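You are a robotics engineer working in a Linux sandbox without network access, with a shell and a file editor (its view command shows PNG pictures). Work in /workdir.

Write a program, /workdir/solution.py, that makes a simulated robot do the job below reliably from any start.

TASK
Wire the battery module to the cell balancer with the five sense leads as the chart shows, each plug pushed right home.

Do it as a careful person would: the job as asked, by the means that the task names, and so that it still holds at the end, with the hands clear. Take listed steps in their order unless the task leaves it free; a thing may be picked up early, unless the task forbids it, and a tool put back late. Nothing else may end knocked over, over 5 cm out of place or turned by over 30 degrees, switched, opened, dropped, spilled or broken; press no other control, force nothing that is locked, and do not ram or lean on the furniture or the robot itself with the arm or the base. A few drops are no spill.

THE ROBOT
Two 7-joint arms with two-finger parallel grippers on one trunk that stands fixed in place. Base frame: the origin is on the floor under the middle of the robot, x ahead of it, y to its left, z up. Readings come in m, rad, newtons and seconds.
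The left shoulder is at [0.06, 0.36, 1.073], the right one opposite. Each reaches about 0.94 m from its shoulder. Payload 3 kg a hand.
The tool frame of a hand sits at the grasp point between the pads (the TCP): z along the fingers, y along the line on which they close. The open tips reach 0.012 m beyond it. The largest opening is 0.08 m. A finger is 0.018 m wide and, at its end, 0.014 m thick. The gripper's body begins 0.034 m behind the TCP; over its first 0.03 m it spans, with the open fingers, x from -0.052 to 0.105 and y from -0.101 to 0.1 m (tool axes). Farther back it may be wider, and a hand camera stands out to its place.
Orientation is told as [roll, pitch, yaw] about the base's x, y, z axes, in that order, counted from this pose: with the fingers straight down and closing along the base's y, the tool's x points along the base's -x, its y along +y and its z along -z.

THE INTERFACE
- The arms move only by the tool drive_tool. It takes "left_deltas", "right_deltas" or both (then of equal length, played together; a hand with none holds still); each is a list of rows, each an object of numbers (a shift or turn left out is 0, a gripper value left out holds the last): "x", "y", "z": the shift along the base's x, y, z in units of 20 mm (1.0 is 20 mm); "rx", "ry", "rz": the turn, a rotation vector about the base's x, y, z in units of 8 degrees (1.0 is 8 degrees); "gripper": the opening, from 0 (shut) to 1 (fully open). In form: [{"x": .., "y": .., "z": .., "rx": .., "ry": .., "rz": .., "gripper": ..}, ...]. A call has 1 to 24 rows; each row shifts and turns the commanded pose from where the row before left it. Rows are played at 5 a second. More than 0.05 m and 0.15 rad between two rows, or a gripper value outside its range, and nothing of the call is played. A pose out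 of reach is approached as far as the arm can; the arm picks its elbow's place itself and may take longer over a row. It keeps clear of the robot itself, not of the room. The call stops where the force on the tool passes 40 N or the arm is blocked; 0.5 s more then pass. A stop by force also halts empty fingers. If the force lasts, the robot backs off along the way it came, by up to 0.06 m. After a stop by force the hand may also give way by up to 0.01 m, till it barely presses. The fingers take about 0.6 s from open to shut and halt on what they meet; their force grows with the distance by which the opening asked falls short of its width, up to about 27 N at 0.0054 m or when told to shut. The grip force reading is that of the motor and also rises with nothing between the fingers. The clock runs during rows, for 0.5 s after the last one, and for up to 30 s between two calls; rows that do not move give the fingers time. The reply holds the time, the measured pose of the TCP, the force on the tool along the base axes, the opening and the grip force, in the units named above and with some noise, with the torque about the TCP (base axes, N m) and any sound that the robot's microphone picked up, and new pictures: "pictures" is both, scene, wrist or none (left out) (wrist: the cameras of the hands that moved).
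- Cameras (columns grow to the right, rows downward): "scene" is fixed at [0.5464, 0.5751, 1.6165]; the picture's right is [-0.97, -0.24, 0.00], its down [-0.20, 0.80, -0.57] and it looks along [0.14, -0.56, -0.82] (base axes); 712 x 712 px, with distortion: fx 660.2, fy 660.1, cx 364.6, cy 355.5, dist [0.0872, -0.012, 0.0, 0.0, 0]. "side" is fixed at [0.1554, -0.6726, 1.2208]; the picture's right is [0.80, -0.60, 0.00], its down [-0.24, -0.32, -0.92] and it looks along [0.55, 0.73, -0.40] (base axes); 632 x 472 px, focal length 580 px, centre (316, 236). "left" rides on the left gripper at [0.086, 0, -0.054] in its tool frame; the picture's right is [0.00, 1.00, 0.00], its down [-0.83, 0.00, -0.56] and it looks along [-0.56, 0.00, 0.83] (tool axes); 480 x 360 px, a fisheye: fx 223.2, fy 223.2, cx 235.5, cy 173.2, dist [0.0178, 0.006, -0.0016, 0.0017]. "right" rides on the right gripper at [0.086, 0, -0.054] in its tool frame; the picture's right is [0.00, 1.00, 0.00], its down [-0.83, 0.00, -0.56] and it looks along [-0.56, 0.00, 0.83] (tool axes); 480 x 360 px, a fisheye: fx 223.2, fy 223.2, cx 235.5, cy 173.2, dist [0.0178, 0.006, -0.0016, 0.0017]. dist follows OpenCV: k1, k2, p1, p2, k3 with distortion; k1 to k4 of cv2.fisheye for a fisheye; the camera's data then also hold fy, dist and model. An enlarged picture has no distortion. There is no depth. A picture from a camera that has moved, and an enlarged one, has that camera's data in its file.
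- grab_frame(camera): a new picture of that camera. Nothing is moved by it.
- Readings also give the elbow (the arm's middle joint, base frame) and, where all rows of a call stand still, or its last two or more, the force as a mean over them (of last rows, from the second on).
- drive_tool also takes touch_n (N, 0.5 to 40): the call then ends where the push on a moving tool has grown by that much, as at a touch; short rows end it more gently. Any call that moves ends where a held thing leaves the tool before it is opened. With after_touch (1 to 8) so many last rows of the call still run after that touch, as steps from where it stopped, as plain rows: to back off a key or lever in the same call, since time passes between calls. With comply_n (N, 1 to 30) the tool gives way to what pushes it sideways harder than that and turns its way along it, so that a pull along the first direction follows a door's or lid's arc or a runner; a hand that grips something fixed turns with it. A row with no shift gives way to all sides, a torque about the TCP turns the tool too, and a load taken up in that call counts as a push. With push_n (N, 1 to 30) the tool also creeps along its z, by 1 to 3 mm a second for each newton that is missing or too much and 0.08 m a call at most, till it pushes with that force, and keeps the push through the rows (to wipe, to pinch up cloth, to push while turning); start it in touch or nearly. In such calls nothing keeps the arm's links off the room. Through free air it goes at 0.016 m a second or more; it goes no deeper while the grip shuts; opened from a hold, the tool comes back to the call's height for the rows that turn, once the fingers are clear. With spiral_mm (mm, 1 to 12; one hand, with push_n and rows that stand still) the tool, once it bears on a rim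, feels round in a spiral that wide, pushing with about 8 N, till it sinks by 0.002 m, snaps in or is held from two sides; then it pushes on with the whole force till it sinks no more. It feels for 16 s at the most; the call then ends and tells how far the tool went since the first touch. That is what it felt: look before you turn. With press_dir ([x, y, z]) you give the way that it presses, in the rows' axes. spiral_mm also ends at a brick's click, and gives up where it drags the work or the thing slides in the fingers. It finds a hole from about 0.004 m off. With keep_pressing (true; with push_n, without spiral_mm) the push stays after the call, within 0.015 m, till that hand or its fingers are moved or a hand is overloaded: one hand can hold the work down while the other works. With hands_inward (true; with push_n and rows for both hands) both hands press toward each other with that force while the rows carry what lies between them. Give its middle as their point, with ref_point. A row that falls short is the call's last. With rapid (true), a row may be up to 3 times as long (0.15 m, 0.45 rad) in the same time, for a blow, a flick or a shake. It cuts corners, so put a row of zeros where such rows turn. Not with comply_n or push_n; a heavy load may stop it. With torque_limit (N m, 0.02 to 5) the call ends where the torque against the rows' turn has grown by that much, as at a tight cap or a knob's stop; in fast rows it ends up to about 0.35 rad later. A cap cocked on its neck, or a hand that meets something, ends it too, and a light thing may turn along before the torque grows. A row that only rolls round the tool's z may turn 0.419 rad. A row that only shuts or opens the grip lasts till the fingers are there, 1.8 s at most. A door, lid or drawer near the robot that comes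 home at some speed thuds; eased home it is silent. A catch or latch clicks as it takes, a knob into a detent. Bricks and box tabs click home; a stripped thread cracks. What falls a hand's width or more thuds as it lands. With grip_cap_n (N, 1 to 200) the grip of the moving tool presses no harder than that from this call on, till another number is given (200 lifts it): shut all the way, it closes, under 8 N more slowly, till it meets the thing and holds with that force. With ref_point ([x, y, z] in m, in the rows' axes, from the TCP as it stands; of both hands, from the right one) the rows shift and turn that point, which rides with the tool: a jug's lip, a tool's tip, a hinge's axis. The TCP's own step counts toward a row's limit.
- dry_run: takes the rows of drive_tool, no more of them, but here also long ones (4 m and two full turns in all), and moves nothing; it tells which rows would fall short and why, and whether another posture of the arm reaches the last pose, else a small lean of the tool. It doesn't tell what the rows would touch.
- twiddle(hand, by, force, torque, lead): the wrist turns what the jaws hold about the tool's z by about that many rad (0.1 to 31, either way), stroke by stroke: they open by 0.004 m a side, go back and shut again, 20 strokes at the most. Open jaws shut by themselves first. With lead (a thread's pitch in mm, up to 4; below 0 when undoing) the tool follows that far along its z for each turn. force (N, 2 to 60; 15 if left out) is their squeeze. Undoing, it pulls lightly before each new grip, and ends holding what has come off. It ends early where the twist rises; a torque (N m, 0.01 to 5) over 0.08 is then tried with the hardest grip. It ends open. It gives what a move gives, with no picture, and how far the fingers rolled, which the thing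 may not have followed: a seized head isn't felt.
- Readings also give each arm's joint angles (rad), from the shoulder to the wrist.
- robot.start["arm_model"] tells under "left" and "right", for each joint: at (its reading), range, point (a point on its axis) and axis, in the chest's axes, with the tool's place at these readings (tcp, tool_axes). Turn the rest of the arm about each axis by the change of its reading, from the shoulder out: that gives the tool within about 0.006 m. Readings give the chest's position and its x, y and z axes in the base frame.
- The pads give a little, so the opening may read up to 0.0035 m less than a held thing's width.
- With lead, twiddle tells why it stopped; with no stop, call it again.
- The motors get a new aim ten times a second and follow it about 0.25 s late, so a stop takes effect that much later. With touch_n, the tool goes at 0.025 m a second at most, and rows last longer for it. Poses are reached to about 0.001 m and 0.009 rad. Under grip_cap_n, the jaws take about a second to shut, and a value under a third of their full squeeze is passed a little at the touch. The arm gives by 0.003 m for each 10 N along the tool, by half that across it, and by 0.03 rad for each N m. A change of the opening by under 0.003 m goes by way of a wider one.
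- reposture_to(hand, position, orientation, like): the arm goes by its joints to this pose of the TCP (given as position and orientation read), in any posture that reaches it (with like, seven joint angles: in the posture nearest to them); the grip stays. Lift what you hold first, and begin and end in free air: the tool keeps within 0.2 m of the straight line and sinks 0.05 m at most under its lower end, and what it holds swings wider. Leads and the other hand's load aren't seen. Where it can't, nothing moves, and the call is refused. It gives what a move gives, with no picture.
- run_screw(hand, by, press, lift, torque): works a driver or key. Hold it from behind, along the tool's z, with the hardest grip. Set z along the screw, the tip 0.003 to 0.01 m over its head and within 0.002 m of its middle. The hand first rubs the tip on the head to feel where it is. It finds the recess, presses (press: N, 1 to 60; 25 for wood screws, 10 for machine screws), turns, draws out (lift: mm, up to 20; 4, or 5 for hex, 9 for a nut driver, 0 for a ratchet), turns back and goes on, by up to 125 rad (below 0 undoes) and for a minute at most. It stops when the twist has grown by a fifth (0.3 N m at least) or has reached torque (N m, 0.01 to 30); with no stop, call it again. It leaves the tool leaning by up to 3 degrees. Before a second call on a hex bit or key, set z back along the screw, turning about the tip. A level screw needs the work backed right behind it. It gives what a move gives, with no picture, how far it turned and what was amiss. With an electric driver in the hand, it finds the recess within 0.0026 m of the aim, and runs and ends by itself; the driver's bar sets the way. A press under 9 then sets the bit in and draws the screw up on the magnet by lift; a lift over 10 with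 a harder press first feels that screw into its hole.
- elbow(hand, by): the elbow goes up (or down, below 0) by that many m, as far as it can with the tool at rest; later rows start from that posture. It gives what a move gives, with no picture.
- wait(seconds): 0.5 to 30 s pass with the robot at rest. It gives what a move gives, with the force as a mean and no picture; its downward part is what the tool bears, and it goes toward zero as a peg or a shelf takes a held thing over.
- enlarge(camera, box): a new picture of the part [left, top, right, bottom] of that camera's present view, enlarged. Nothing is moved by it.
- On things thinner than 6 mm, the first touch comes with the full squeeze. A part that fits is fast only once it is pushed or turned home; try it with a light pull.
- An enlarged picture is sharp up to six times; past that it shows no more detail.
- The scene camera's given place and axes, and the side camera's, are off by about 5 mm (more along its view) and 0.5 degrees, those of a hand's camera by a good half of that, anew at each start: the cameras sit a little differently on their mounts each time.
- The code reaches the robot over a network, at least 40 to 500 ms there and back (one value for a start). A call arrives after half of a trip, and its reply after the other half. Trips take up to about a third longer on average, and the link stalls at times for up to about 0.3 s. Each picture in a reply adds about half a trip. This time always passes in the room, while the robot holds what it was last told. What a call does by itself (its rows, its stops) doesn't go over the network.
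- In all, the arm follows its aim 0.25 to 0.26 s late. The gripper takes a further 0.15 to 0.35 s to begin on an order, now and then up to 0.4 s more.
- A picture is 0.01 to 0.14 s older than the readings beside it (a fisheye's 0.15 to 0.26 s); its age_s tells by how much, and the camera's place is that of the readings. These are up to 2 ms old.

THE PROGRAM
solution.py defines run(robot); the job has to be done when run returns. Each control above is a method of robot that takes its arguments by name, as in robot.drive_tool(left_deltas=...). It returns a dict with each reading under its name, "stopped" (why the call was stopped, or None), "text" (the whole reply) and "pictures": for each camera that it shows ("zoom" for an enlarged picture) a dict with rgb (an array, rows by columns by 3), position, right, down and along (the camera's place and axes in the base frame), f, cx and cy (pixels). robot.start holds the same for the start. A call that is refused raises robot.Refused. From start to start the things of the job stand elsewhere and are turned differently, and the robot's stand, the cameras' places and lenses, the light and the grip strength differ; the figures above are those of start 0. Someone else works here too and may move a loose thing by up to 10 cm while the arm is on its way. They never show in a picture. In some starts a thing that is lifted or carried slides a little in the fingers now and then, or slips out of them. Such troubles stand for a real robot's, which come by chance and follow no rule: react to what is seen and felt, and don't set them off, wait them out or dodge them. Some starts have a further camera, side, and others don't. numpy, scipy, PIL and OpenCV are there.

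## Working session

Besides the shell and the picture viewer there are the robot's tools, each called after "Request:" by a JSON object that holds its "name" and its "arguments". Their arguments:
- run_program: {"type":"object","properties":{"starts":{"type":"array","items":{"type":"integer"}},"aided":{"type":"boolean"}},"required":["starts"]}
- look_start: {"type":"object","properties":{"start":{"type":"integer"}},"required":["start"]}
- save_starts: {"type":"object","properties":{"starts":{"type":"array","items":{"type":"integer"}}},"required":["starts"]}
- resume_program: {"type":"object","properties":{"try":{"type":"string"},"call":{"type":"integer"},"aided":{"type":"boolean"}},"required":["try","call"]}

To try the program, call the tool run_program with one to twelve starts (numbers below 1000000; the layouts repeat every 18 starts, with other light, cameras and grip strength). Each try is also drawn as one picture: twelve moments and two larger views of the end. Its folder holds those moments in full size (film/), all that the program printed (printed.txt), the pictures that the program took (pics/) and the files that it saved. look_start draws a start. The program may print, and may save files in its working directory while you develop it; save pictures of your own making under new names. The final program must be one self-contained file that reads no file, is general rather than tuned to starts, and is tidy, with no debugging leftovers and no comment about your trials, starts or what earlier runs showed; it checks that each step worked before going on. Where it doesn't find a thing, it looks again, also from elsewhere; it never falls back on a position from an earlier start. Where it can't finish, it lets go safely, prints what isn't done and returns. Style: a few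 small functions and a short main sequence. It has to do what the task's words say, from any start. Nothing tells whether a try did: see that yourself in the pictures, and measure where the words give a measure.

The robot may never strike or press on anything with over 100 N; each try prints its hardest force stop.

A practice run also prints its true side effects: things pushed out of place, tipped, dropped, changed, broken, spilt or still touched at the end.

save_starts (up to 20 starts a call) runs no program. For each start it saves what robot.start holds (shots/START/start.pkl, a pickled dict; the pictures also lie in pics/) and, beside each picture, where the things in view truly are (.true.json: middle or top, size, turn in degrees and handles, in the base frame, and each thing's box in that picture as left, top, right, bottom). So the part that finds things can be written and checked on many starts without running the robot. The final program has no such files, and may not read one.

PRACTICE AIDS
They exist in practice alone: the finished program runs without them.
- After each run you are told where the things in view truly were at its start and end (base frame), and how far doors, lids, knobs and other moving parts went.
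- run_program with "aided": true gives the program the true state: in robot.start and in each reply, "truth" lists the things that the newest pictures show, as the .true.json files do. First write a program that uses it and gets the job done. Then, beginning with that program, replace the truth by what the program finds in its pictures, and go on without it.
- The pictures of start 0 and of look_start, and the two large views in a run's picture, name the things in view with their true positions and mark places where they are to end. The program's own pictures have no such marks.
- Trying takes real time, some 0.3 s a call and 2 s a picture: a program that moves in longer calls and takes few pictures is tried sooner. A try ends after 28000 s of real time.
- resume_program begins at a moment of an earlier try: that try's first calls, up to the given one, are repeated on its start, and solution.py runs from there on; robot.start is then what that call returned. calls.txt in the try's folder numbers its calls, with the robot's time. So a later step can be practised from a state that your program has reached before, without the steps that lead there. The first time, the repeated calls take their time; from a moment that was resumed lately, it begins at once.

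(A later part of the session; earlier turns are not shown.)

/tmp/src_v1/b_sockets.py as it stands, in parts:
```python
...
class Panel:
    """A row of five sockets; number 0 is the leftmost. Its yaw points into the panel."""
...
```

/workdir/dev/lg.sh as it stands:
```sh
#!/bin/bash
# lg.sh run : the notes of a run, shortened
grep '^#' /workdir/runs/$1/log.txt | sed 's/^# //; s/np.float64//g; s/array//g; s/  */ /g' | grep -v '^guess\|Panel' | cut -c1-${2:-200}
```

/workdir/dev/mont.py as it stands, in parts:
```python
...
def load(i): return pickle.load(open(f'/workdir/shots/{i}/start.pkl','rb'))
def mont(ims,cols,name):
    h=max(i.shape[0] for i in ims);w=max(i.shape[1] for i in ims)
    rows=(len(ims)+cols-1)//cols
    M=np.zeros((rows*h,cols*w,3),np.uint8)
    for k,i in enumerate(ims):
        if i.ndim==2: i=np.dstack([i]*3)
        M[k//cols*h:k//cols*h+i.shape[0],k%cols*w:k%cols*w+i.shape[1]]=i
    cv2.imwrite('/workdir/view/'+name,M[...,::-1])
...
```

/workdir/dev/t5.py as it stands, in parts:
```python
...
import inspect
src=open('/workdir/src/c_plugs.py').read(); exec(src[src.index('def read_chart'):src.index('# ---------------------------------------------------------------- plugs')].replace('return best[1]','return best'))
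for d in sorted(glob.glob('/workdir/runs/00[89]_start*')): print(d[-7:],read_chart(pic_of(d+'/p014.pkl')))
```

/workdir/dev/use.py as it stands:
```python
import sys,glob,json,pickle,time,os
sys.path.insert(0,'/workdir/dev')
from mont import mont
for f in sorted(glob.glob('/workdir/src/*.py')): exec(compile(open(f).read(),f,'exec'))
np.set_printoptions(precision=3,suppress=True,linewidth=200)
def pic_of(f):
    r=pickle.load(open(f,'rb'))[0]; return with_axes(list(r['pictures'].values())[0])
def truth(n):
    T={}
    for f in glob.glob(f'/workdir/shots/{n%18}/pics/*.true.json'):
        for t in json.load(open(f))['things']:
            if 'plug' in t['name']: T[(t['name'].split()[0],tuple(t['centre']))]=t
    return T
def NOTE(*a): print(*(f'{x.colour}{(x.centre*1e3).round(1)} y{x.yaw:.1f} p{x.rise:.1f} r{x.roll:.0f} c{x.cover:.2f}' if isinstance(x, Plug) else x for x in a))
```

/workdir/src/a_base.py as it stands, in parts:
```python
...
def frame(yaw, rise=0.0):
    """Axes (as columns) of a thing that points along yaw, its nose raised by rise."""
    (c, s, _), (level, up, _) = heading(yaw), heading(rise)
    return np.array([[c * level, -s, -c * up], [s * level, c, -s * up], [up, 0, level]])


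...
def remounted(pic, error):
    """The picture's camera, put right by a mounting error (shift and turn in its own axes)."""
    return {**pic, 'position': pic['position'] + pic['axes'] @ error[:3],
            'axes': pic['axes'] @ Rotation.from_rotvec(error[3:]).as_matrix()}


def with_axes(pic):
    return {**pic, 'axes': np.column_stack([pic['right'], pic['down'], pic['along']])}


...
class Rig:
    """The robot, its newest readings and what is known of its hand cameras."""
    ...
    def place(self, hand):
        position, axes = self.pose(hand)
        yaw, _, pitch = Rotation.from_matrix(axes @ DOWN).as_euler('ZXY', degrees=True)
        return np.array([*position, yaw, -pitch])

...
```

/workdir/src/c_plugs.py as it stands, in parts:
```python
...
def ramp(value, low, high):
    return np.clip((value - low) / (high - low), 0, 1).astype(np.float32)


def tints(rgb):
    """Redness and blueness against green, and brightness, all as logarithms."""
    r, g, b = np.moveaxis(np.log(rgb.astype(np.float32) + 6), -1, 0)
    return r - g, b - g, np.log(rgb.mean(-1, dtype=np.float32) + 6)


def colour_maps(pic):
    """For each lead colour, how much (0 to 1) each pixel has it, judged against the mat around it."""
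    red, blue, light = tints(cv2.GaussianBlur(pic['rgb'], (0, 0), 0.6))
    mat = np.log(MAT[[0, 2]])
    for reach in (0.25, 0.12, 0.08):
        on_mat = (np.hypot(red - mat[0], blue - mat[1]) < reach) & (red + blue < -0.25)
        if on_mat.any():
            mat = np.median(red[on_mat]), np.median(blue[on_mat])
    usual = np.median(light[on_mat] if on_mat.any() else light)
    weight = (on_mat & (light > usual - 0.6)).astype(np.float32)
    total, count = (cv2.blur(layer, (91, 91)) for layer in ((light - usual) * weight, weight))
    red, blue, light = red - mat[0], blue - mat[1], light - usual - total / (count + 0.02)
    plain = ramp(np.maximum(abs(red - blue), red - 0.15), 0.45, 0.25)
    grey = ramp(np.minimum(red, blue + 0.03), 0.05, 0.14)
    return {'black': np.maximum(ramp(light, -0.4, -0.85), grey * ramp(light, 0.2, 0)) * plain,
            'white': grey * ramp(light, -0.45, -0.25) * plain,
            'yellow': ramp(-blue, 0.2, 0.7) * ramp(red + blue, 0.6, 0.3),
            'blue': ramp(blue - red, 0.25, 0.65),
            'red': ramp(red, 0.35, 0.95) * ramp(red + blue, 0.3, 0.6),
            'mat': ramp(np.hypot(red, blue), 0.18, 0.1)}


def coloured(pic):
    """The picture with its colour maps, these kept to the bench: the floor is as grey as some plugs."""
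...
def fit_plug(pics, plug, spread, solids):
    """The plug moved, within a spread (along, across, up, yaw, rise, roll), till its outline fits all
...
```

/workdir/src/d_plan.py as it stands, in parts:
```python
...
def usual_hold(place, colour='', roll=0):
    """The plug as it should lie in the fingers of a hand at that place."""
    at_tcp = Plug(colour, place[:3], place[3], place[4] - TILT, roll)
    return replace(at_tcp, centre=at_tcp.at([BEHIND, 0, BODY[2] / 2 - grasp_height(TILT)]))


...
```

```bash
cd /workdir && dev/lg.sh 012_start55 170 | grep -v '^fit\|^true\|^ends'; echo ======; dev/lg.sh 012_start57 170 | grep -v '^fit\|^true'
```

```text
STEP ('balancer', 4) shift right (0, 18.0, -0.005) (True,)
haul [([ 0.5519, 0.1304, 1.1885, -70. , 0. ]), ([ 0.5519, 0.0454, 1.1885, -70. , 0. ])] [0.6701 0.2657 0.7465]
truth [('bla', [0.77, 0.568, 0.747], 168.0, 90), ('bla', [0.655, 0.036, 0.747], 168.0, 90), ('whi', [0.593, 0.588, 0.747], -180.0, 90), ('whi', [0.592, 0.062, 0.747], 155
STEP ('module', 2) shift left (208, 27, 0.011) (False,)
STEP ('module', 0) shift left (0, -20, 0.011) (False,)
STEP ('balancer', 2) shift right (0, -32, 0.004) (False,)
STEP ('balancer', 0) plug_in left (0, 18.0, -0.005) ()
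spoil 8
held black seen [ 0. 0.2 -2.7] -10.1 true [(([-0.8, -0.6, -1.8]), (-11.7))]
depth [-2.5352 0.1432 0.5019 0.5848 -1.1909] False
depth2 [ 4.7648 0.0432 -1.4981 -0.0052 -9.7809] True
STEP ('balancer', 1) plug_in left (0, 18.0, -0.005) ()
spoil -10
held white seen [0.7 0.2 2.3] 14.1 true [(([ 2.9, -0.3, 2.6]), (10.9))]
depth [-1.3586 0.671 3.5114 -0.3692 -2.2964] True
STEP ('balancer', 2) plug_in right (0, 18.0, -0.005) ()
spoil 0
held yellow seen None None true [(([-0.9, -0.4, 1.4]), (0.3))]
depth [ 2.4688 1.1131 1.0124 -0.1144 -1.2694] True
STEP ('balancer', 3) plug_in right (0, 18.0, -0.005) ()
spoil -15
held blue seen [0.4 1. 2. ] 17.2 true [(([-0. , -0.3, 5.1]), (16.2))]
depth [-4.2038 2.4262 1.1376 -1.1639 -2.0099] False
depth2 [ 0.2962 1.9262 3.8376 -0.4799 9.1632] True
STEP ('balancer', 4) plug_in right (0, 18.0, -0.005) ()
spoil 5
held red seen None None true [(([-2.4, -0.6, 1.4]), (-3.9))]
depth [-0.9558 1.2126 2.0124 -0.2105 -0.4098] False
depth2 [ 4.1442 0.7126 0.6124 0.0762 -1.2115] True
STEP ('module', 3) plug_in left (0, 18.0, -0.005) ()
spoil -6
held blue seen [0.3 0.2 0.7] 9.4 true [(([ 0.5, -0.1, 2.3]), (7.1))]
depth [-0.5182 0.4195 0.1573 0.1114 2.0036] True
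STEP ('module', 2) plug_in left (-15, 18.0, -0.005) ()
spoil 10
held yellow seen None None true [(([-2.1, -0.2, -2.1]), (-10.2))]
depth [-3.1845 0.1576 5.5735 0.083 -0.8112] False
depth2 [ 1.9155 -0.2424 1.4735 -0.3382 -1.0868] True
STEP ('module', 4) plug_in left (0, 18.0, -0.005) ()
spoil 8
held red seen [-0.1 -0. -4.6] -6.5 true [(([-2.1, -0. , -3.3]), (-7.8))]
depth [ 2.8058 -0.0638 0.6365 0.1728 -1.9712] True
STEP ('module', 1) plug_in left (0, 18.0, -0.005) ()
spoil -10
held white seen [0.4 0. 1.6] 14.5 true [(([ 1.6, -0.3, 1.6]), (12.0))]
depth [-1.0571 0.1035 3.2903 0.0318 -2.6975] True
STEP ('module', 0) plug_in left (-28, 18.0, -0.005) ()
spoil 0
held black seen [0.8 0.1 2.1] 2.7 true [(([4.6, 0.2, 1.6]), (1.8))]
depth [-3.6914 -0.1774 3.1426 0.3913 -1.0252] True
gap module 0 -0.3
gap module 1 -0.2
gap module 2 3.0
gap module 3 -1.1
gap module 4 3.0
gap balancer 0 3.0
gap balancer 1 -2.8
gap balancer 2 -2.9
gap balancer 3 -2.5
gap balancer 4 -2.8
======
ends m0(91,70,83)28 b0(135,-163,-93)0 m1(137,208,85)0 b1(178,-30,-94)0 m2(33,84,94)X b2(2,-153,-85)c m3(135,117,89)0 b3(153,-119,-97)0 m4(84,59,80)X b4(194,-167,-101)0
STEP ('balancer', 4) shift right (0, 18.0, -0.005) (True,)
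haul [([ 0.5386, 0.0936, 1.2055, -70. , 0. ]), ([ 0.5386, 0.0286, 1.2055, -70. , 0. ])] [0.6576 0.2137 0.7478]
truth [('bla', [0.683, 0.424, 0.747], 170.0, 90), ('bla', [0.638, -0.109, 0.747], 174.0, 90), ('whi', [0.637, 0.525, 0.747], 175.0, 90), ('whi', [0.592, -0.017, 0.747], 1
ends m0(93,66,76)-28 b0(132,-163,-85)0/0.02 m1(137,208,86)0 b1(178,-30,-94)0/0.02 m2(33,85,92)X b2(3,-153,-85)c m3(136,118,77)0 b3(153,-117,-97)0 m4(131,41,83)0 b4(125,-1
STEP ('balancer', 2) shift right (0, -32, 0.004) (True,)
haul [([ 0.5523, 0.1945, 1.1901, -70. , -30.5119]), ([ 0.5523, 0.0495, 1.1901, -70. , -30.5119])] [0.6713 0.2694 0.7479]
truth [('bla', [0.682, 0.424, 0.747], 166.0, 90), ('bla', [0.638, -0.11, 0.747], 174.0, 90), ('whi', [0.637, 0.525, 0.747], 175.0, 90), ('whi', [0.592, -0.017, 0.747], 17
ends m0(93,66,75)-28 b0(134,-163,-93)0 m1(137,208,86)0 b1(178,-30,-94)0 m2(137,-10,58)28 b2(190,-213,-63)0 m3(136,118,77)0 b3(153,-117,-98)0 m4(131,41,82)28/0.09 b4(125,-
STEP ('balancer', 0) plug_in right (0, 18.0, -0.005) ()
spoil 8
held black seen None None true [(([-3.7, -0.1, -0.8]), (-11.2))]
depth [-3.6309 0.5872 6.4555 -0.4124 -1.3841] False
depth2 [ 4.1691 0.5872 1.8555 -0.1054 -3.2173] True
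ends m0(93,66,74)-28 m1(137,208,86)0 b1(178,-30,-94)0 m2(137,-10,59)28 b2(190,-213,-62)0 m3(136,118,77)0 b3(153,-119,-97)0 m4(132,42,82)28/0.11 b4(124,-190,-66)0
STEP ('balancer', 1) plug_in right (0, 18.0, -0.005) ()
spoil -10
held white seen [0.4 0. 1.4] 17.8 true [(([-1.7, -0.2, 3.1]), (9.2))]
depth [-0.2416 0.701 4.6936 -0.0355 -0.8639] True
ends m0(93,67,74)-28 m1(139,166,83)0 m2(136,-9,62)28 b2(190,-213,-62)0 m3(136,118,77)0 b3(153,-118,-97)0 m4(131,43,82)28/0.11 b4(124,-189,-65)0
STEP ('balancer', 2) plug_in right (0, 18.0, -0.005) ()
spoil 0
held yellow seen None None true [(([-2.4, 0.6, 1.3]), (2.8))]
depth [ 1.1048 1.087 -0.1445 -0.5585 -2.7006] True
ends m0(93,67,74)-28 m1(140,166,83)0 m2(136,-9,60)28 m3(136,118,77)0 b3(152,-119,-98)0 m4(132,42,82)28/0.10 b4(124,-190,-65)0
STEP ('balancer', 3) plug_in right (0, 18.0, -0.005) ()
spoil -15
held blue seen [ 0.8 -0.2 3.5] 15.5 true [(([-0. , -0.4, 4.6]), (14.9))]
depth [-5.1214 0.4524 1.1032 -0.1503 -0.8066] False
depth2 [-0.9214 0.2524 4.3032 0.0809 8.8765] True
ends m0(93,67,74)-28 m1(139,165,83)0 m2(136,-9,61)28 m3(136,118,79)0 m4(132,42,80)28/0.10 b4(124,-190,-65)0
STEP ('balancer', 4) plug_in right (0, 18.0, -0.005) ()
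spoil 5
held red seen None None true [(([-4.3, 0.5, -1.5]), (-6.1))]
depth [-2.3594 0.8868 4.3555 -0.577 -1.3254] False
depth2 [ 3.9406 0.9868 1.6555 -0.7092 -1.7252] True
ends m0(93,67,74)-28 m1(140,165,83)0 m2(136,-9,60)28 m3(136,118,80)0 m4(132,43,80)28/0.10
STEP ('module', 3) plug_in left (0, 18.0, -0.005) ()
spoil -6
held blue seen [0.3 0.6 0.5] 11.4 true [(([0.6, 0.2, 0.5]), (7.0))]
depth [-4.6102 -0.3565 3.8036 0.4794 -1.0931] False
depth2 [-0.4102 0.0435 1.2036 0.0144 7.6186] True
ends m0(94,67,73)-28 m1(141,163,83)0 m2(132,-6,78)28 m4(127,45,66)c/0.29
STEP ('module', 4) shift left (28, -32, 0.004) (False,)
TROUBLE a lead lies over the plug
ends m0(93,67,73)-28 m1(139,164,83)0 m2(130,-5,78)28 m4(125,45,66)c/0.26
STEP ('module', 4) shift left (28, -32, 0.004) (False,)
ends m0(114,45,37)0 m1(142,136,80)0 m4(198,47,81)0
STEP ('module', 1) plug_in left (0, 18.0, -0.005) ()
spoil 10
held white seen None None true [(([-1. , -0.4, -6.6]), (-9.8))]
depth [-18.7293 0.0921 2.9117 -0.0898 -0.0664] False
TROUBLE the plug is not in the fingers as it should be
ends m0(69,91,68)c m1(24,-10,-45)X m4(199,51,105)0
STEP ('module', 0) shift left (15, -42, 0.004) (False,)
ends m0(121,90,86)0 m4(199,52,104)0
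STEP ('module', 0) plug_in left (0, 18.0, -0.005) ()
spoil 8
held black seen [-0.7 0.3 -3.1] -6.8 true [(([-0.7, -0.5, -3.5]), (-6.9))]
depth [ 1.2367 -0.2373 -0.3199 -0.2637 -1.3585] True
ends m1(28,-6,-39)X m4(200,52,105)0
STEP ('module', 4) plug_in left (0, 18.0, -0.005) ()
spoil -10
held red seen [0.2 0.5 0.6] 12.6 true [(([1.4, 0.2, 0.2]), (11.0))]
depth [-0.536 0.2317 1.5663 -0.26 -2.1818] True
ends m1(27,-6,-39)X
gap module 0 -0.0
gap module 3 0.3
gap module 4 3.0
gap balancer 0 3.0
gap balancer 1 -0.5
gap balancer 2 3.0
gap balancer 3 -0.0
gap balancer 4 -0.2
```

View /workdir/runs/012_start55/film.png

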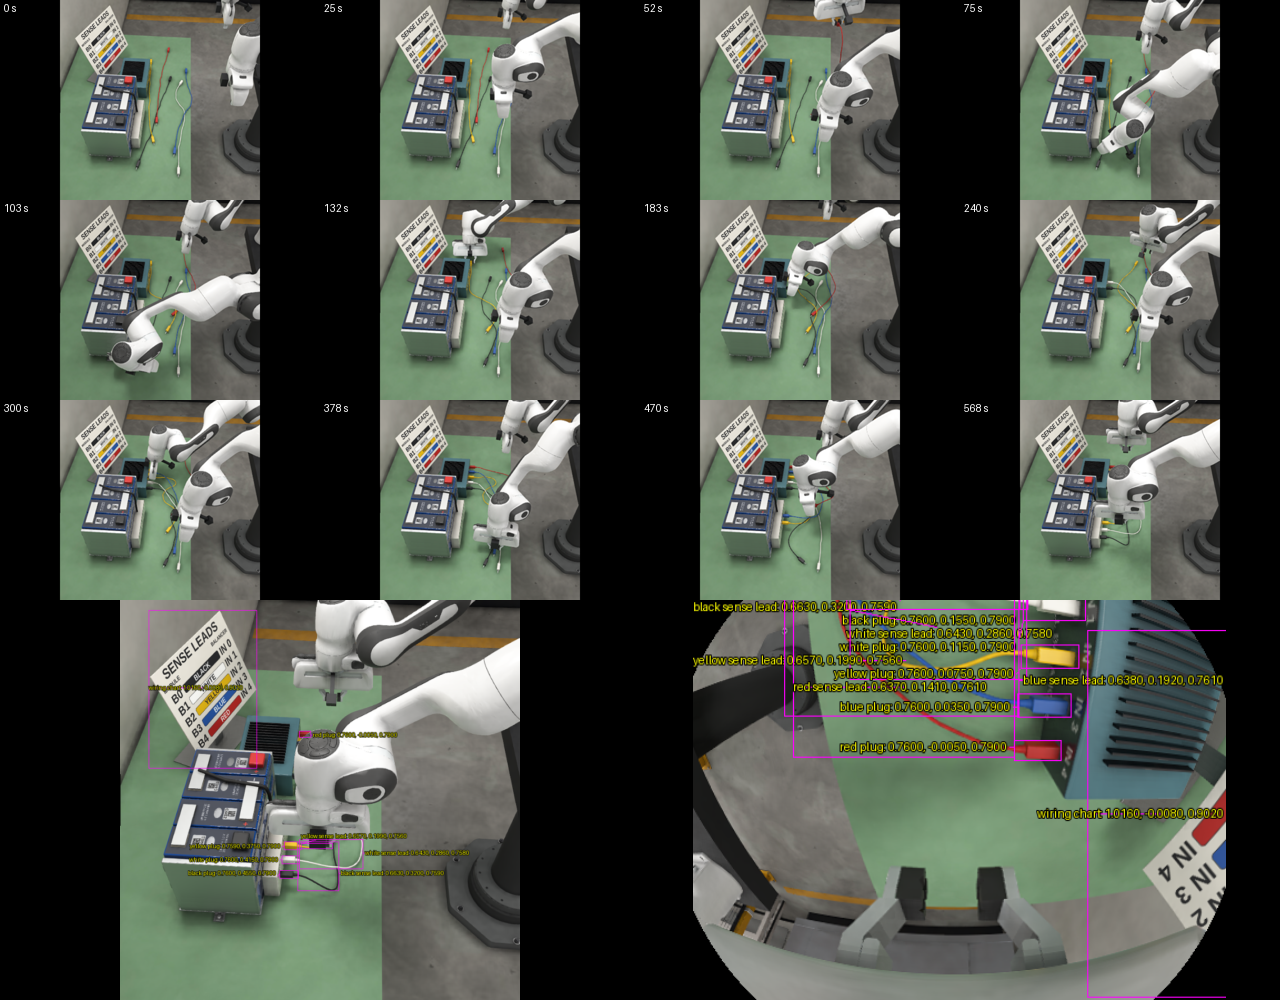

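```bash
cd /workdir && cat dev/held.py dev/mont.py dev/show.py; for r in 012_start55 012_start57; do grep -B3 '^# held' runs/$r/log.txt | grep -v drive | cut -c1-130; grep -A12 'enlarge' runs/$r/log.txt | tail -24 | cut -c1-130; done
```

```text
from use import *
import ast,re
def errors(L):
    E={}
    for l in L:
        g=re.match(r'# (left|right) \w+ Panel.*\)\) \[(.*?)\]',l)
        if g: E[g[1]]=np.array(g[2].split(),float)/1e3
    return E
def held(d,first=True):
    L=open(d+'/log.txt').read().split('\n'); out=[]; E=errors(L); fresh=True
    for l,m in zip(L,L[1:]):
        if l.startswith('# STEP'): fresh=True
        if ' enlarge ' in l and m.startswith('# truth'):
            n=int(l.split()[0]); h=l.split()[2]; r,last=pickle.load(open(f'{d}/p{n:03d}.pkl','rb'))
            if fresh or not first: out.append((n,h,remounted(with_axes(r['pictures']['zoom']),E[h]),last,ast.literal_eval(m[8:])))
            fresh=False
    return out
if __name__=='__main__':
    ims=[]
    for d in sys.argv[1:]:
        for n,h,p,last,t in held('/workdir/runs/'+d):
            im=cv2.resize(p['rgb'][60:330,140:340],(240,324)); cv2.putText(im,f'{n} {t[0][3] if t else ""} {last[h+"_gripper_width"]*1e3:.1f}',(5,20),0,0.6,(255,255,0),2); ims.append(im)
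    print(len(ims)); mont(ims[:24],8,'a.png')
import pickle,sys,numpy as np,cv2
def load(i): return pickle.load(open(f'/workdir/shots/{i}/start.pkl','rb'))
def mont(ims,cols,name):
    h=max(i.shape[0] for i in ims);w=max(i.shape[1] for i in ims)
    rows=(len(ims)+cols-1)//cols
    M=np.zeros((rows*h,cols*w,3),np.uint8)
    for k,i in enumerate(ims):
        if i.ndim==2: i=np.dstack([i]*3)
        M[k//cols*h:k//cols*h+i.shape[0],k%cols*w:k%cols*w+i.shape[1]]=i
    cv2.imwrite('/workdir/view/'+name,M[...,::-1])
if __name__=='__main__':
    for g in range(3):
        mont([load(i)['pictures']['scene']['rgb'] for i in range(g*6,g*6+6)],3,f'sc{g}.png')
    for i in range(18):
        s=load(i);print(i,list(s['pictures']),s['left_position'],s['right_position'],s['chest position'],s['pictures']['scene']['position'],s['pictures']['scene']['rgb'].shape,s['pictures']['left']['rgb'].shape,s['pictures']['left']['f'],s['pictures']['left'].get('model'))
import sys,pickle,glob
sys.path.insert(0,'/workdir/dev')
from mont import mont
ims=[]
for f in sys.argv[3:]:
    r=pickle.load(open(f,'rb'))[0]
    ims+= [p['rgb'] for p in r['pictures'].values()]
mont(ims,int(sys.argv[2]),sys.argv[1])
103 enlarge left [159, 163, 318, 322]
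# fit black[630.5 154.8 823.8] y0.2 p-40.4 r-0 c0.00 [0.3  0.35 0.3 ]
# held black seen [ 0.   0.2 -2.7] -10.1 true [(array([-0.8, -0.6, -1.8]), np.float64(-11.7))]
--
127 enlarge left [159, 163, 318, 322]
# fit white[632.2 116.5 827.9] y-0.3 p-15.8 r-0 c0.05 [0.23 0.23 0.21]
# held white seen [0.7 0.2 2.3] 14.1 true [(array([ 2.9, -0.3,  2.6]), np.float64(10.9))]
--
146 enlarge right [150, 171, 311, 332]
# fit yellow[627.5  74.8 822.2] y-0.5 p-43.8 r-0 c0.00 [0.35 0.35 0.3 ]
# held yellow seen None None true [(array([-0.9, -0.4,  1.4]), np.float64(0.3))]
--
163 enlarge right [150, 171, 311, 332]
# fit blue[630.1  34.3 826.1] y-0.8 p-13.0 r0 c0.00 [0.14 0.16 0.14]
# held blue seen [0.4 1.  2. ] 17.2 true [(array([-0. , -0.3,  5.1]), np.float64(16.2))]
--
185 enlarge right [150, 171, 311, 332]
# fit red[630.6  -4.2 826.5] y0.1 p-33.9 r-0 c0.00 [0.32 0.32 0.31]
# held red seen None None true [(array([-2.4, -0.6,  1.4]), np.float64(-3.9))]
--
207 enlarge left [159, 163, 318, 322]
# fit blue[632.3 335.3 828.8] y0.0 p-20.6 r-0 c0.00 [0.2  0.22 0.2 ]
# held blue seen [0.3 0.2 0.7] 9.4 true [(array([ 0.5, -0.1,  2.3]), np.float64(7.1))]
--
225 enlarge left [159, 163, 318, 322]
# fit yellow[631.5 376.3 828.3] y-0.2 p-46.7 r0 c0.03 [0.5  0.5  0.36]
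# held yellow seen None None true [(array([-2.1, -0.2, -2.1]), np.float64(-10.2))]
--
247 enlarge left [159, 163, 318, 322]
# fit red[627.4 295.  824.8] y-0.1 p-36.7 r90 c0.00 [0.3 0.3 0.3]
# held red seen [-0.1 -0.  -4.6] -6.5 true [(array([-2.1, -0. , -3.3]), np.float64(-7.8))]
--
265 enlarge left [159, 163, 318, 322]
# fit white[633.2 415.3 827.5] y-0.1 p-15.6 r0 c0.07 [0.2  0.2  0.19]
# held white seen [0.4 0.  1.6] 14.5 true [(array([ 1.6, -0.3,  1.6]), np.float64(12.0))]
--
282 enlarge left [159, 163, 318, 322]
# fit black[634.2 454.9 827.3] y-0.2 p-27.2 r90 c0.00 [0.25 0.27 0.25]
# held black seen [0.8 0.1 2.1] 2.7 true [(array([4.6, 0.2, 1.6]), np.float64(1.8))]
290 562.5 drive l 15 [0.6825, 0.4542, 0.9291] [0.3, 0.3, 90.0] F [-1.0, -0.5, -0.5] w 0.0218 q [-0.2, 0.4, 0.1, 1.9, -0.0, 0.8, 1.
291 enlarge left [110, 0, 204, 175]
# fit black[758.5 455.5 789.5] y-0.2 p0.0 r-4 c0.00 [0.12 0.15 0.15]
# gap module 0 -0.3
# fit white[758.3 415.3 789.5] y-0.2 p0.0 r-2 c0.00 [0.14 0.19 0.17]
# gap module 1 -0.2
# fit yellow[758.  375.3 789.5] y-0.4 p0.0 r-0 c0.00 [0.31 0.32 0.32]
# gap module 2 3.0
# fit blue[758.8 334.9 789.5] y-0.3 p0.1 r-2 c0.00 [0.15 0.18 0.18]
# gap module 3 -1.1
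# fit red[757.5 295.  789.5] y-0.2 p0.0 r0 c0.00 [1. 1. 1.]
# gap module 4 3.0
292 567.8 drive r 15 [0.6819, -0.0079, 0.9274] [-0.1, -0.1, -89.6] F [0.8, 0.5, -0.2] w 0.0218 q [1.1, 0.8, -0.8, 1.4, 0.6, 1.1, 1
293 enlarge right [265, 0, 364, 177]
# fit black[757.4 154.3 788.3] y-0.2 p0.0 r0 c0.00 [1. 1. 1.]
# gap balancer 0 3.0
# fit white[760.1 114.1 788.3] y-0.0 p0.1 r2 c0.00 [0.15 0.19 0.19]
# gap balancer 1 -2.8
# fit yellow[760.   73.5 788.3] y0.1 p0.0 r2 c0.00 [0.2  0.24 0.26]
# gap balancer 2 -2.9
# fit blue[759.5  33.7 788.3] y-0.2 p0.0 r-1 c0.00 [0.14 0.16 0.19]
# gap balancer 3 -2.5
# fit red[759.7  -6.3 788.3] y-0.2 p-0.0 r-2 c0.00 [0.13 0.17 0.18]
# gap balancer 4 -2.8
70 enlarge right [151, 163, 321, 333]
# fit black[631.   53.  825.4] y0.1 p-39.1 r0 c0.00 [0.31 0.34 0.31]
# held black seen None None true [(array([-3.7, -0.1, -0.8]), np.float64(-11.2))]
--
91 enlarge right [151, 163, 321, 333]
# fit white[634.2  14.2 827.5] y0.1 p-12.4 r-0 c0.18 [0.3  0.3  0.36]
# held white seen [0.4 0.  1.4] 17.8 true [(array([-1.7, -0.2,  3.1]), np.float64(9.2))]
--
110 enlarge right [152, 163, 322, 333]
# fit yellow[633.9 -23.9 826.3] y0.1 p-24.8 r90 c0.00 [0.31 0.31 0.35]
# held yellow seen None None true [(array([-2.4,  0.6,  1.3]), np.float64(2.8))]
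--
128 enlarge right [151, 163, 321, 333]
# fit blue[635.4 -65.8 828.6] y-0.1 p-14.4 r0 c0.00 [0.19 0.2  0.15]
# held blue seen [ 0.8 -0.2  3.5] 15.5 true [(array([-0. , -0.4,  4.6]), np.float64(14.9))]
--
151 enlarge right [151, 163, 321, 333]
# fit red[ 631.7 -105.6  825.2] y0.2 p-32.8 r90 c0.00 [0.31 0.33 0.31]
# held red seen None None true [(array([-4.3,  0.5, -1.5]), np.float64(-6.1))]
--
173 enlarge left [156, 168, 314, 326]
# fit blue[631.  235.4 828.1] y0.6 p-18.6 r0 c0.00 [0.22 0.23 0.19]
# held blue seen [0.3 0.6 0.5] 11.4 true [(array([0.6, 0.2, 0.5]), np.float64(7.0))]
--
220 enlarge left [156, 168, 314, 326]
# fit white[626.2 315.6 826.7] y0.2 p-40.7 r0 c0.24 [0.38 0.4  0.38]
# held white seen None None true [(array([-1. , -0.4, -6.6]), np.float64(-9.8))]
--
255 enlarge left [156, 168, 314, 326]
# fit black[628.5 354.8 826.3] y0.1 p-36.9 r0 c0.00 [0.28 0.33 0.28]
# held black seen [-0.7  0.3 -3.1] -6.8 true [(array([-0.7, -0.5, -3.5]), np.float64(-6.9))]
--
273 enlarge left [155, 168, 314, 326]
# fit red[632.5 197.2 829. ] y0.7 p-17.5 r-0 c0.00 [0.17 0.18 0.16]
# held red seen [0.2 0.5 0.6] 12.6 true [(array([1.4, 0.2, 0.2]), np.float64(11.0))]
278 532.5 drive l 8 [0.591, 0.3747, 0.9305] [-0.1, -9.9, 0.0] F [0.2, -0.4, -0.5] w 0.0223 q [0.5, 0.1, -0.5, 2.4, 0.1, 0.5, -0.1]
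279 grab_frame left None
280 grab_frame right None
# ends m1(27,-6,-39)X
281 540.5 drive l 15 [0.6828, 0.3549, 0.9303] [0.0, 0.0, 89.9] F [0.1, -1.0, 0.0] w 0.0223 q [0.6, 0.5, -0.7, 1.9, 0.4, 0.9, 1.3] 
282 enlarge left [109, 0, 205, 177]
# fit black[757.3 355.5 790.9] y0.4 p0.0 r3 c0.00 [0.12 0.18 0.17]
# gap module 0 -0.0
# fit blue[757.5 235.3 790.9] y0.2 p0.0 r1 c0.00 [0.14 0.17 0.17]
# gap module 3 0.3
# fit red[757.9 195.4 790.9] y0.2 p0.0 r0 c0.00 [1. 1. 1.]
# gap module 4 3.0
283 545.2 drive r 15 [0.6833, -0.1059, 0.93] [-0.2, 0.1, -90.0] F [0.4, -0.2, 0.8] w 0.0221 q [0.7, 0.6, -0.4, 1.7, 0.2, 0.9, 1.8]
284 enlarge right [270, 0, 366, 173]
# fit black[759.2  54.4 789.9] y0.1 p0.0 r0 c0.00 [1. 1. 1.]
# gap balancer 0 3.0
# fit white[759.8  13.9 789.8] y0.6 p0.1 r5 c0.01 [0.16 0.19 0.19]
# gap balancer 1 -0.5
# fit yellow[757.3 -26.  789.8] y0.2 p0.0 r84 c0.00 [0.36 0.36 0.36]
# gap balancer 2 3.0
# fit blue[759.5 -66.3 789.9] y0.1 p0.0 r-1 c0.00 [0.14 0.16 0.19]
# gap balancer 3 -0.0
# fit red[ 759.7 -106.4  789.9] y0.1 p0.0 r6 c0.00 [0.13 0.15 0.15]
# gap balancer 4 -0.2
```

```bash
cd /workdir && cat > dev/t17.py <<'E'
from use import *
import re
def held_pics(run):
    L=open(f'/workdir/runs/{run}/log.txt').read().split('\n'); out=[]
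    E={}
    for l in L:
        g=re.match(r'# (left|right) \w+ Panel.*\)\) \[(.*?)\]',l)
        if g: E[g[1]]=np.array(g[2].split(),float)/1e3
    for i,l in enumerate(L):
        if l.startswith('# held'):
            j=i
            while ' enlarge ' not in L[j]: j-=1
            n=int(L[j].split()[0]); h=L[j].split()[2]; r,last=pickle.load(open(f'/workdir/runs/{run}/p{n:03d}.pkl','rb'))
            out.append((n,h,l.split()[2],remounted(with_axes(r['pictures']['zoom']),E[h]),last,r.get('truth'),l))
    return out
if __name__=='__main__':
    ims=[]
    for run in sys.argv[1:]:
        for n,h,c,p,last,t,l in held_pics(run):
            q=coloured(p); H,W=p['rgb'].shape[:2]
            box=(slice(int(H*.15),int(H*.85)),slice(int(W*.32),int(W*.68)))
            m=(np.dstack([q['maps'][c]]*3)*255).astype(np.uint8); m[...,2]=np.maximum(m[...,2],(1-q['bench'])*120)
            im=np.hstack([cv2.resize(x[box],(130,260)) for x in (p['rgb'],m)]); cv2.putText(im,f'{n}',(5,20),0,0.6,(255,0,255),2); ims.append(im)
    print(p['rgb'].shape); mont(ims,5,'a.png')
E
cd dev && python3 t17.py 012_start55 012_start57; python3 show.py b.png 4 ../runs/012_start55/p29[13].pkl ../runs/012_start57/p28[24].pkl
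```

```text
(480, 480, 3)
```

View /workdir/view/a.png

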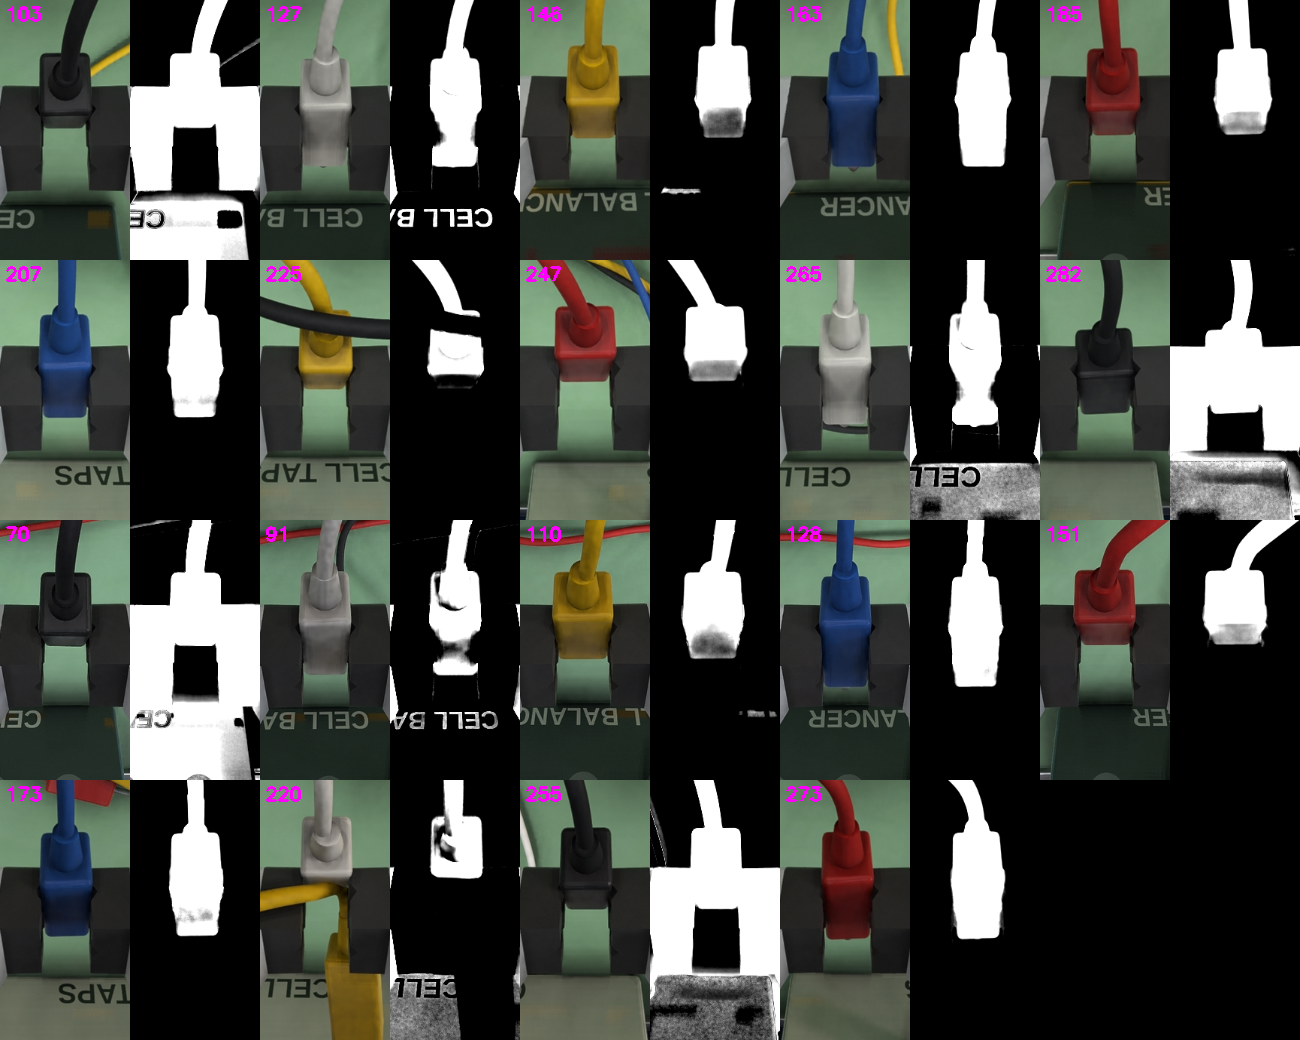

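View /workdir/view/b.png

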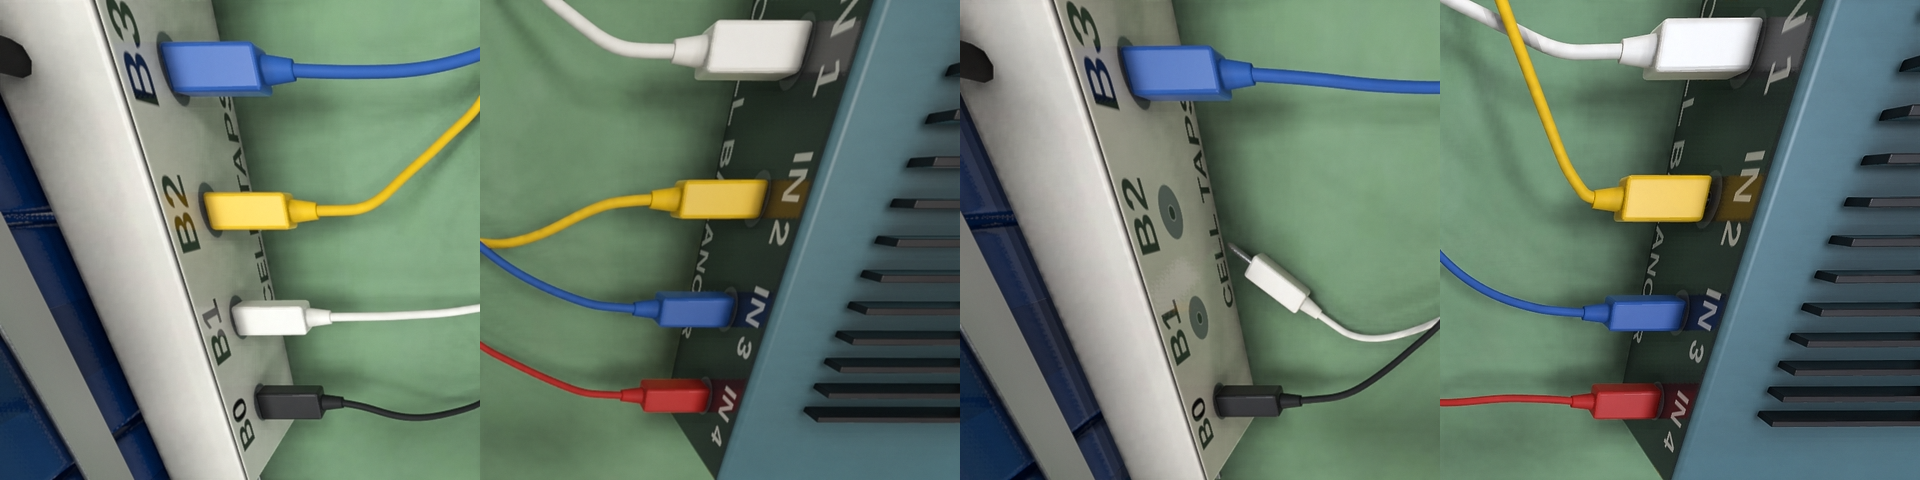

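```bash
cd /workdir/dev && cat > t18.py <<'E'
from use import *
from t17 import held_pics
def rel(p,pts):
    red,blue,light=tints(cv2.GaussianBlur(p['rgb'],(0,0),1.5)); m=colour_maps(p); on=m['mat']>0.9
    r0,b0,l0=[np.median(x[on]) for x in (red,blue,light)]
    return [(round(red[v,u]-r0,2),round(blue[v,u]-b0,2),round(light[v,u]-l0,2)) for u,v in pts], (r0,b0)
np.set_printoptions(legacy='1.25')
for run in ('012_start55','012_start57'):
    for n,h,c,p,last,t,l in held_pics(run):
        if c in('yellow','red','white'): print(n,c,*rel(p,[(240,v) for v in (180,205,215,225,235)]))
print(rel(pic_of('../runs/012_start55/p291.pkl'),[(250,208),(215,68),(270,316),(290,402)]))
print(rel(pic_of('../runs/012_start57/p284.pkl'),[(225,198),(200,312),(270,45),(185,400)]))
E
python3 t18.py
```

```text
127 white [(0.25, 0.2, 0.24), (0.25, 0.21, 0.41), (0.25, 0.2, 0.16), (0.25, 0.2, -0.03), (0.26, 0.19, -0.1)] (-0.2458353, -0.24038553)
146 yellow [(0.5, -1.65, -0.48), (0.46, -1.26, -0.07), (0.45, -0.58, -0.36), (0.44, -0.4, -0.41), (0.44, -0.36, -0.42)] (-0.23293161, -0.254642)
185 red [(1.49, 0.17, -0.92), (1.26, 0.21, -0.49), (1.14, 0.2, -0.65), (0.78, 0.25, -0.6), (0.65, 0.19, -0.52)] (-0.23326159, -0.2533145)
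225 yellow [(0.48, -1.55, -0.58), (0.45, -0.75, -0.12), (0.45, -1.32, -0.21), (0.38, -0.16, -0.49), (0.38, -0.24, -0.32)] (-0.24480486, -0.23954964)
247 red [(1.55, 0.2, -1.05), (0.71, 0.2, -0.68), (0.65, 0.21, -0.67), (0.71, 0.16, -0.53), (0.01, 0.01, 0.13)] (-0.24323034, -0.23841095)
265 white [(0.25, 0.19, 0.11), (0.25, 0.21, 0.33), (0.25, 0.2, 0.05), (0.25, 0.2, -0.05), (0.25, 0.21, -0.14)] (-0.24544954, -0.23954964)
91 white [(0.26, 0.19, -0.11), (0.27, 0.19, 0.15), (0.25, 0.17, -0.14), (0.26, 0.17, -0.2), (0.28, 0.16, -0.39)] (-0.25041056, -0.19415617)
110 yellow [(0.5, -1.58, -0.48), (0.46, -0.76, -0.34), (0.46, -0.62, -0.41), (0.44, -0.44, -0.47), (0.43, -0.37, -0.52)] (-0.2503562, -0.19643354)
151 red [(1.5, 0.2, -0.96), (1.01, 0.16, -0.6), (0.72, 0.15, -0.58), (0.7, 0.16, -0.62), (0.07, 0.02, 0.07)] (-0.24783611, -0.19992542)
220 white [(0.28, 0.19, -0.04), (0.5, -1.17, -0.7), (0.51, -1.43, -0.3), (0.09, -0.06, -0.02), (-0.0, 0.01, 0.1)] (-0.23815632, -0.23361492)
273 red [(1.69, 0.18, -1.01), (1.55, 0.2, -0.65), (1.49, 0.23, -0.92), (1.44, 0.18, -1.13), (1.35, 0.23, -1.17)] (-0.23867464, -0.22931004)
([(0.36, -0.41, 0.4), (-0.01, 0.61, 0.15), (0.23, 0.22, 0.63), (0.23, 0.25, -0.66)], (-0.24221945, -0.24005413))
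([(0.4, -0.4, 0.5), (-0.07, 0.66, 0.11), (0.24, 0.22, 0.78), (1.14, 0.22, -0.02)], (-0.24613309, -0.19643354))
```

```bash
cd /workdir && cat dev/t4.py && python3 - <<'E'
s=open('src/c_plugs.py').read()
s=s.replace("""'yellow': ramp(-blue, 0.2, 0.7) * ramp(red + blue, 0.6, 0.3),""","""'yellow': ramp(red - blue, 0.3, 0.85) * ramp(-blue, 0.05, 0.2) * ramp(red + blue, 0.6, 0.3),""")
s=s.replace("""ramp(red, 0.35, 0.95) * ramp(red + blue, 0.3, 0.6)""","""ramp(red, 0.33, 0.72) * ramp(red + blue, 0.3, 0.6)""")
open('src/c_plugs.py','w').write(s)
E
cd dev; python3 t4.py 2>&1 | tail -20
cat > t19.py <<'E'
from use import *
from t17 import held_pics
def NOTE(*a): pass
import use; use.NOTE=NOTE
for run in sys.argv[1:]:
    for n,h,c,p,last,t,l in held_pics(run):
        rig=Rig.__new__(Rig); rig.now=last; place=rig.place(h)
        usual=usual_hold(place,c,90*(last[h+'_gripper_width']>0.012))
        q=coloured(p); q['maps'][c]=1-q['maps']['mat']
        fits=[fit_plug([q],replace(usual,rise=usual.rise+o),[0.001, 0.001, 0.004, 0.3, 10, 0.3],[]) for o in (0,12,-12)]
        s,m=min(fits,key=lambda f:f[1])
        print(n,c,'m %.2f'%m,((s.centre-usual.centre)@frame(usual.yaw,usual.rise)*1e3).round(1),round(s.rise-usual.rise,1),'cover %.2f'%s.cover,l.split('true')[1].replace('array','').replace('np.float64',''))
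E
python3 t19.py 012_start55 012_start57
```

```text
from use import *
tot=0
for d in sorted(glob.glob('/workdir/runs/00[89]_start*')):
    s=int(d.split('start')[1]); cal=pickle.load(open(d+'/cal.pkl','rb'))
    P={'module':Panel(**cal[0]),'balancer':Panel(**cal[1])}
    solids=[Solid(P[k].centre,P[k].yaw,*b) for k in P for b in SHAPES[k]]
    T=truth(s); seen=set(); out=[]; t0=time.time()
    for h,n in (('left',16),('right',17)):
        pic=coloured(remounted(pic_of(d+f'/p{n:03d}.pkl'),cal[2][h])); pan=P['module' if h=='left' else 'balancer']
        F=find_plugs(pic,np.array([pan.centre[0]-0.06,pic['position'][1],pan.centre[2]-0.05]),(0.44,0.7),solids)
        for p in F:
            c=[(np.linalg.norm(np.array(k[1])[:2]-p.centre[:2]),k,t) for k,t in T.items() if k[0]==p.colour]
            dd,k,t=min(c,key=lambda a:a[0])
            if dd>0.02: out.append(f'FALSE {p.colour} {p.centre} {p.m:.2f}'); continue
            seen.add(k)
            L=k[1][1]==max(q[1][1][1] for q in c); yaw=wrap(t['yaw']-90) if L else wrap(t['yaw']+90)
            e=(p.centre-(np.array(k[1])-0.002*heading(yaw)))@frame(yaw)*1e3
            if abs(e[:2]).max()>4 or abs(wrap(p.yaw-yaw))>6 or p.m>0.2 or p.cover>0.02: out.append(f'{p.colour[:3]}{"RL"[L]} {e[0]:.0f},{e[1]:.0f},{wrap(p.yaw-yaw):.0f}° {p.m:.2f} c{p.cover:.2f}')
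    print(s,read_chart(pic_of(d+'/p014.pkl'))==list(COLOURS),round(time.time()-t0,1),len(seen),[k for k in T if k not in seen],' | '.join(out))
27 True 7.2 10 [] 
28 True 3.8 10 [] 
29 True 4.9 10 [] blaL -1,5,-0° 0.15 c0.00
30 False 7.6 10 [] 
31 True 6.9 10 [] 
32 True 6.9 10 [] 
33 True 6.8 10 [] 
34 True 10.4 10 [] 
35 True 6.8 10 [] bluL -2,0,-1° 0.16 c0.24
36 False 6.8 10 [] blaR 2,5,1° 0.19 c0.04
37 True 4.6 10 [] blaL -4,0,-0° 0.13 c0.00
38 True 3.1 10 [] 
39 True 6.4 10 [] 
103 black m 0.28 [-0.5  0.3 -2.7] -11.9 cover 0.00  [(([-0.8, -0.6, -1.8]), (-11.7))]
127 white m 0.18 [0.7 0.2 2.3] 14.1 cover 0.00  [(([ 2.9, -0.3,  2.6]), (10.9))]
146 yellow m 0.25 [-0.1  0.8 -2.1] 9.2 cover 0.00  [(([-0.9, -0.4,  1.4]), (0.3))]
163 blue m 0.16 [0.4 1.  2.2] 18.3 cover 0.00  [(([-0. , -0.3,  5.1]), (16.2))]
185 red m 0.28 [-0.1  0.4 -2.6] 7.8 cover 0.00  [(([-2.4, -0.6,  1.4]), (-3.9))]
207 blue m 0.20 [0.3 0.2 0.5] 11.9 cover 0.00  [(([ 0.5, -0.1,  2.3]), (7.1))]
225 yellow m 0.39 [-0.4 -0.2 -3. ] -9.4 cover 0.00  [(([-2.1, -0.2, -2.1]), (-10.2))]
247 red m 0.29 [-1.   0.1 -4.1] -5.7 cover 0.00  [(([-2.1, -0. , -3.3]), (-7.8))]
265 white m 0.13 [0.4 0.  2.5] 16.1 cover 0.00  [(([ 1.6, -0.3,  1.6]), (12.0))]
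282 black m 0.26 [ 0.8 -0.   2.5] 0.8 cover 0.00  [(([4.6, 0.2, 1.6]), (1.8))]
70 black m 0.30 [ 0.1 -0.  -1.4] -10.1 cover 0.00  [(([-3.7, -0.1, -0.8]), (-11.2))]
91 white m 0.22 [0.4 0.  1.5] 14.9 cover 0.00  [(([-1.7, -0.2,  3.1]), (9.2))]
110 yellow m 0.23 [0.2 0.9 0.3] 7.7 cover 0.00  [(([-2.4,  0.6,  1.3]), (2.8))]
128 blue m 0.16 [ 0.7 -0.2  3.5] 17.5 cover 0.00  [(([-0. , -0.4,  4.6]), (14.9))]
151 red m 0.30 [ 0.1  0.1 -2.4] 0.2 cover 0.00  [(([-4.3,  0.5, -1.5]), (-6.1))]
173 blue m 0.18 [0.3 0.6 0.4] 11.4 cover 0.00  [(([0.6, 0.2, 0.5]), (7.0))]
220 white m 0.27 [-1.4  0.1 -5.6] -8.5 cover 0.00  [(([-1. , -0.4, -6.6]), (-9.8))]
255 black m 0.28 [ 0.8  0.3 -3.4] -6.4 cover 0.00  [(([-0.7, -0.5, -3.5]), (-6.9))]
273 red m 0.15 [0.1 0.5 0.8] 13.3 cover 0.00  [(([1.4, 0.2, 0.2]), (11.0))]
```

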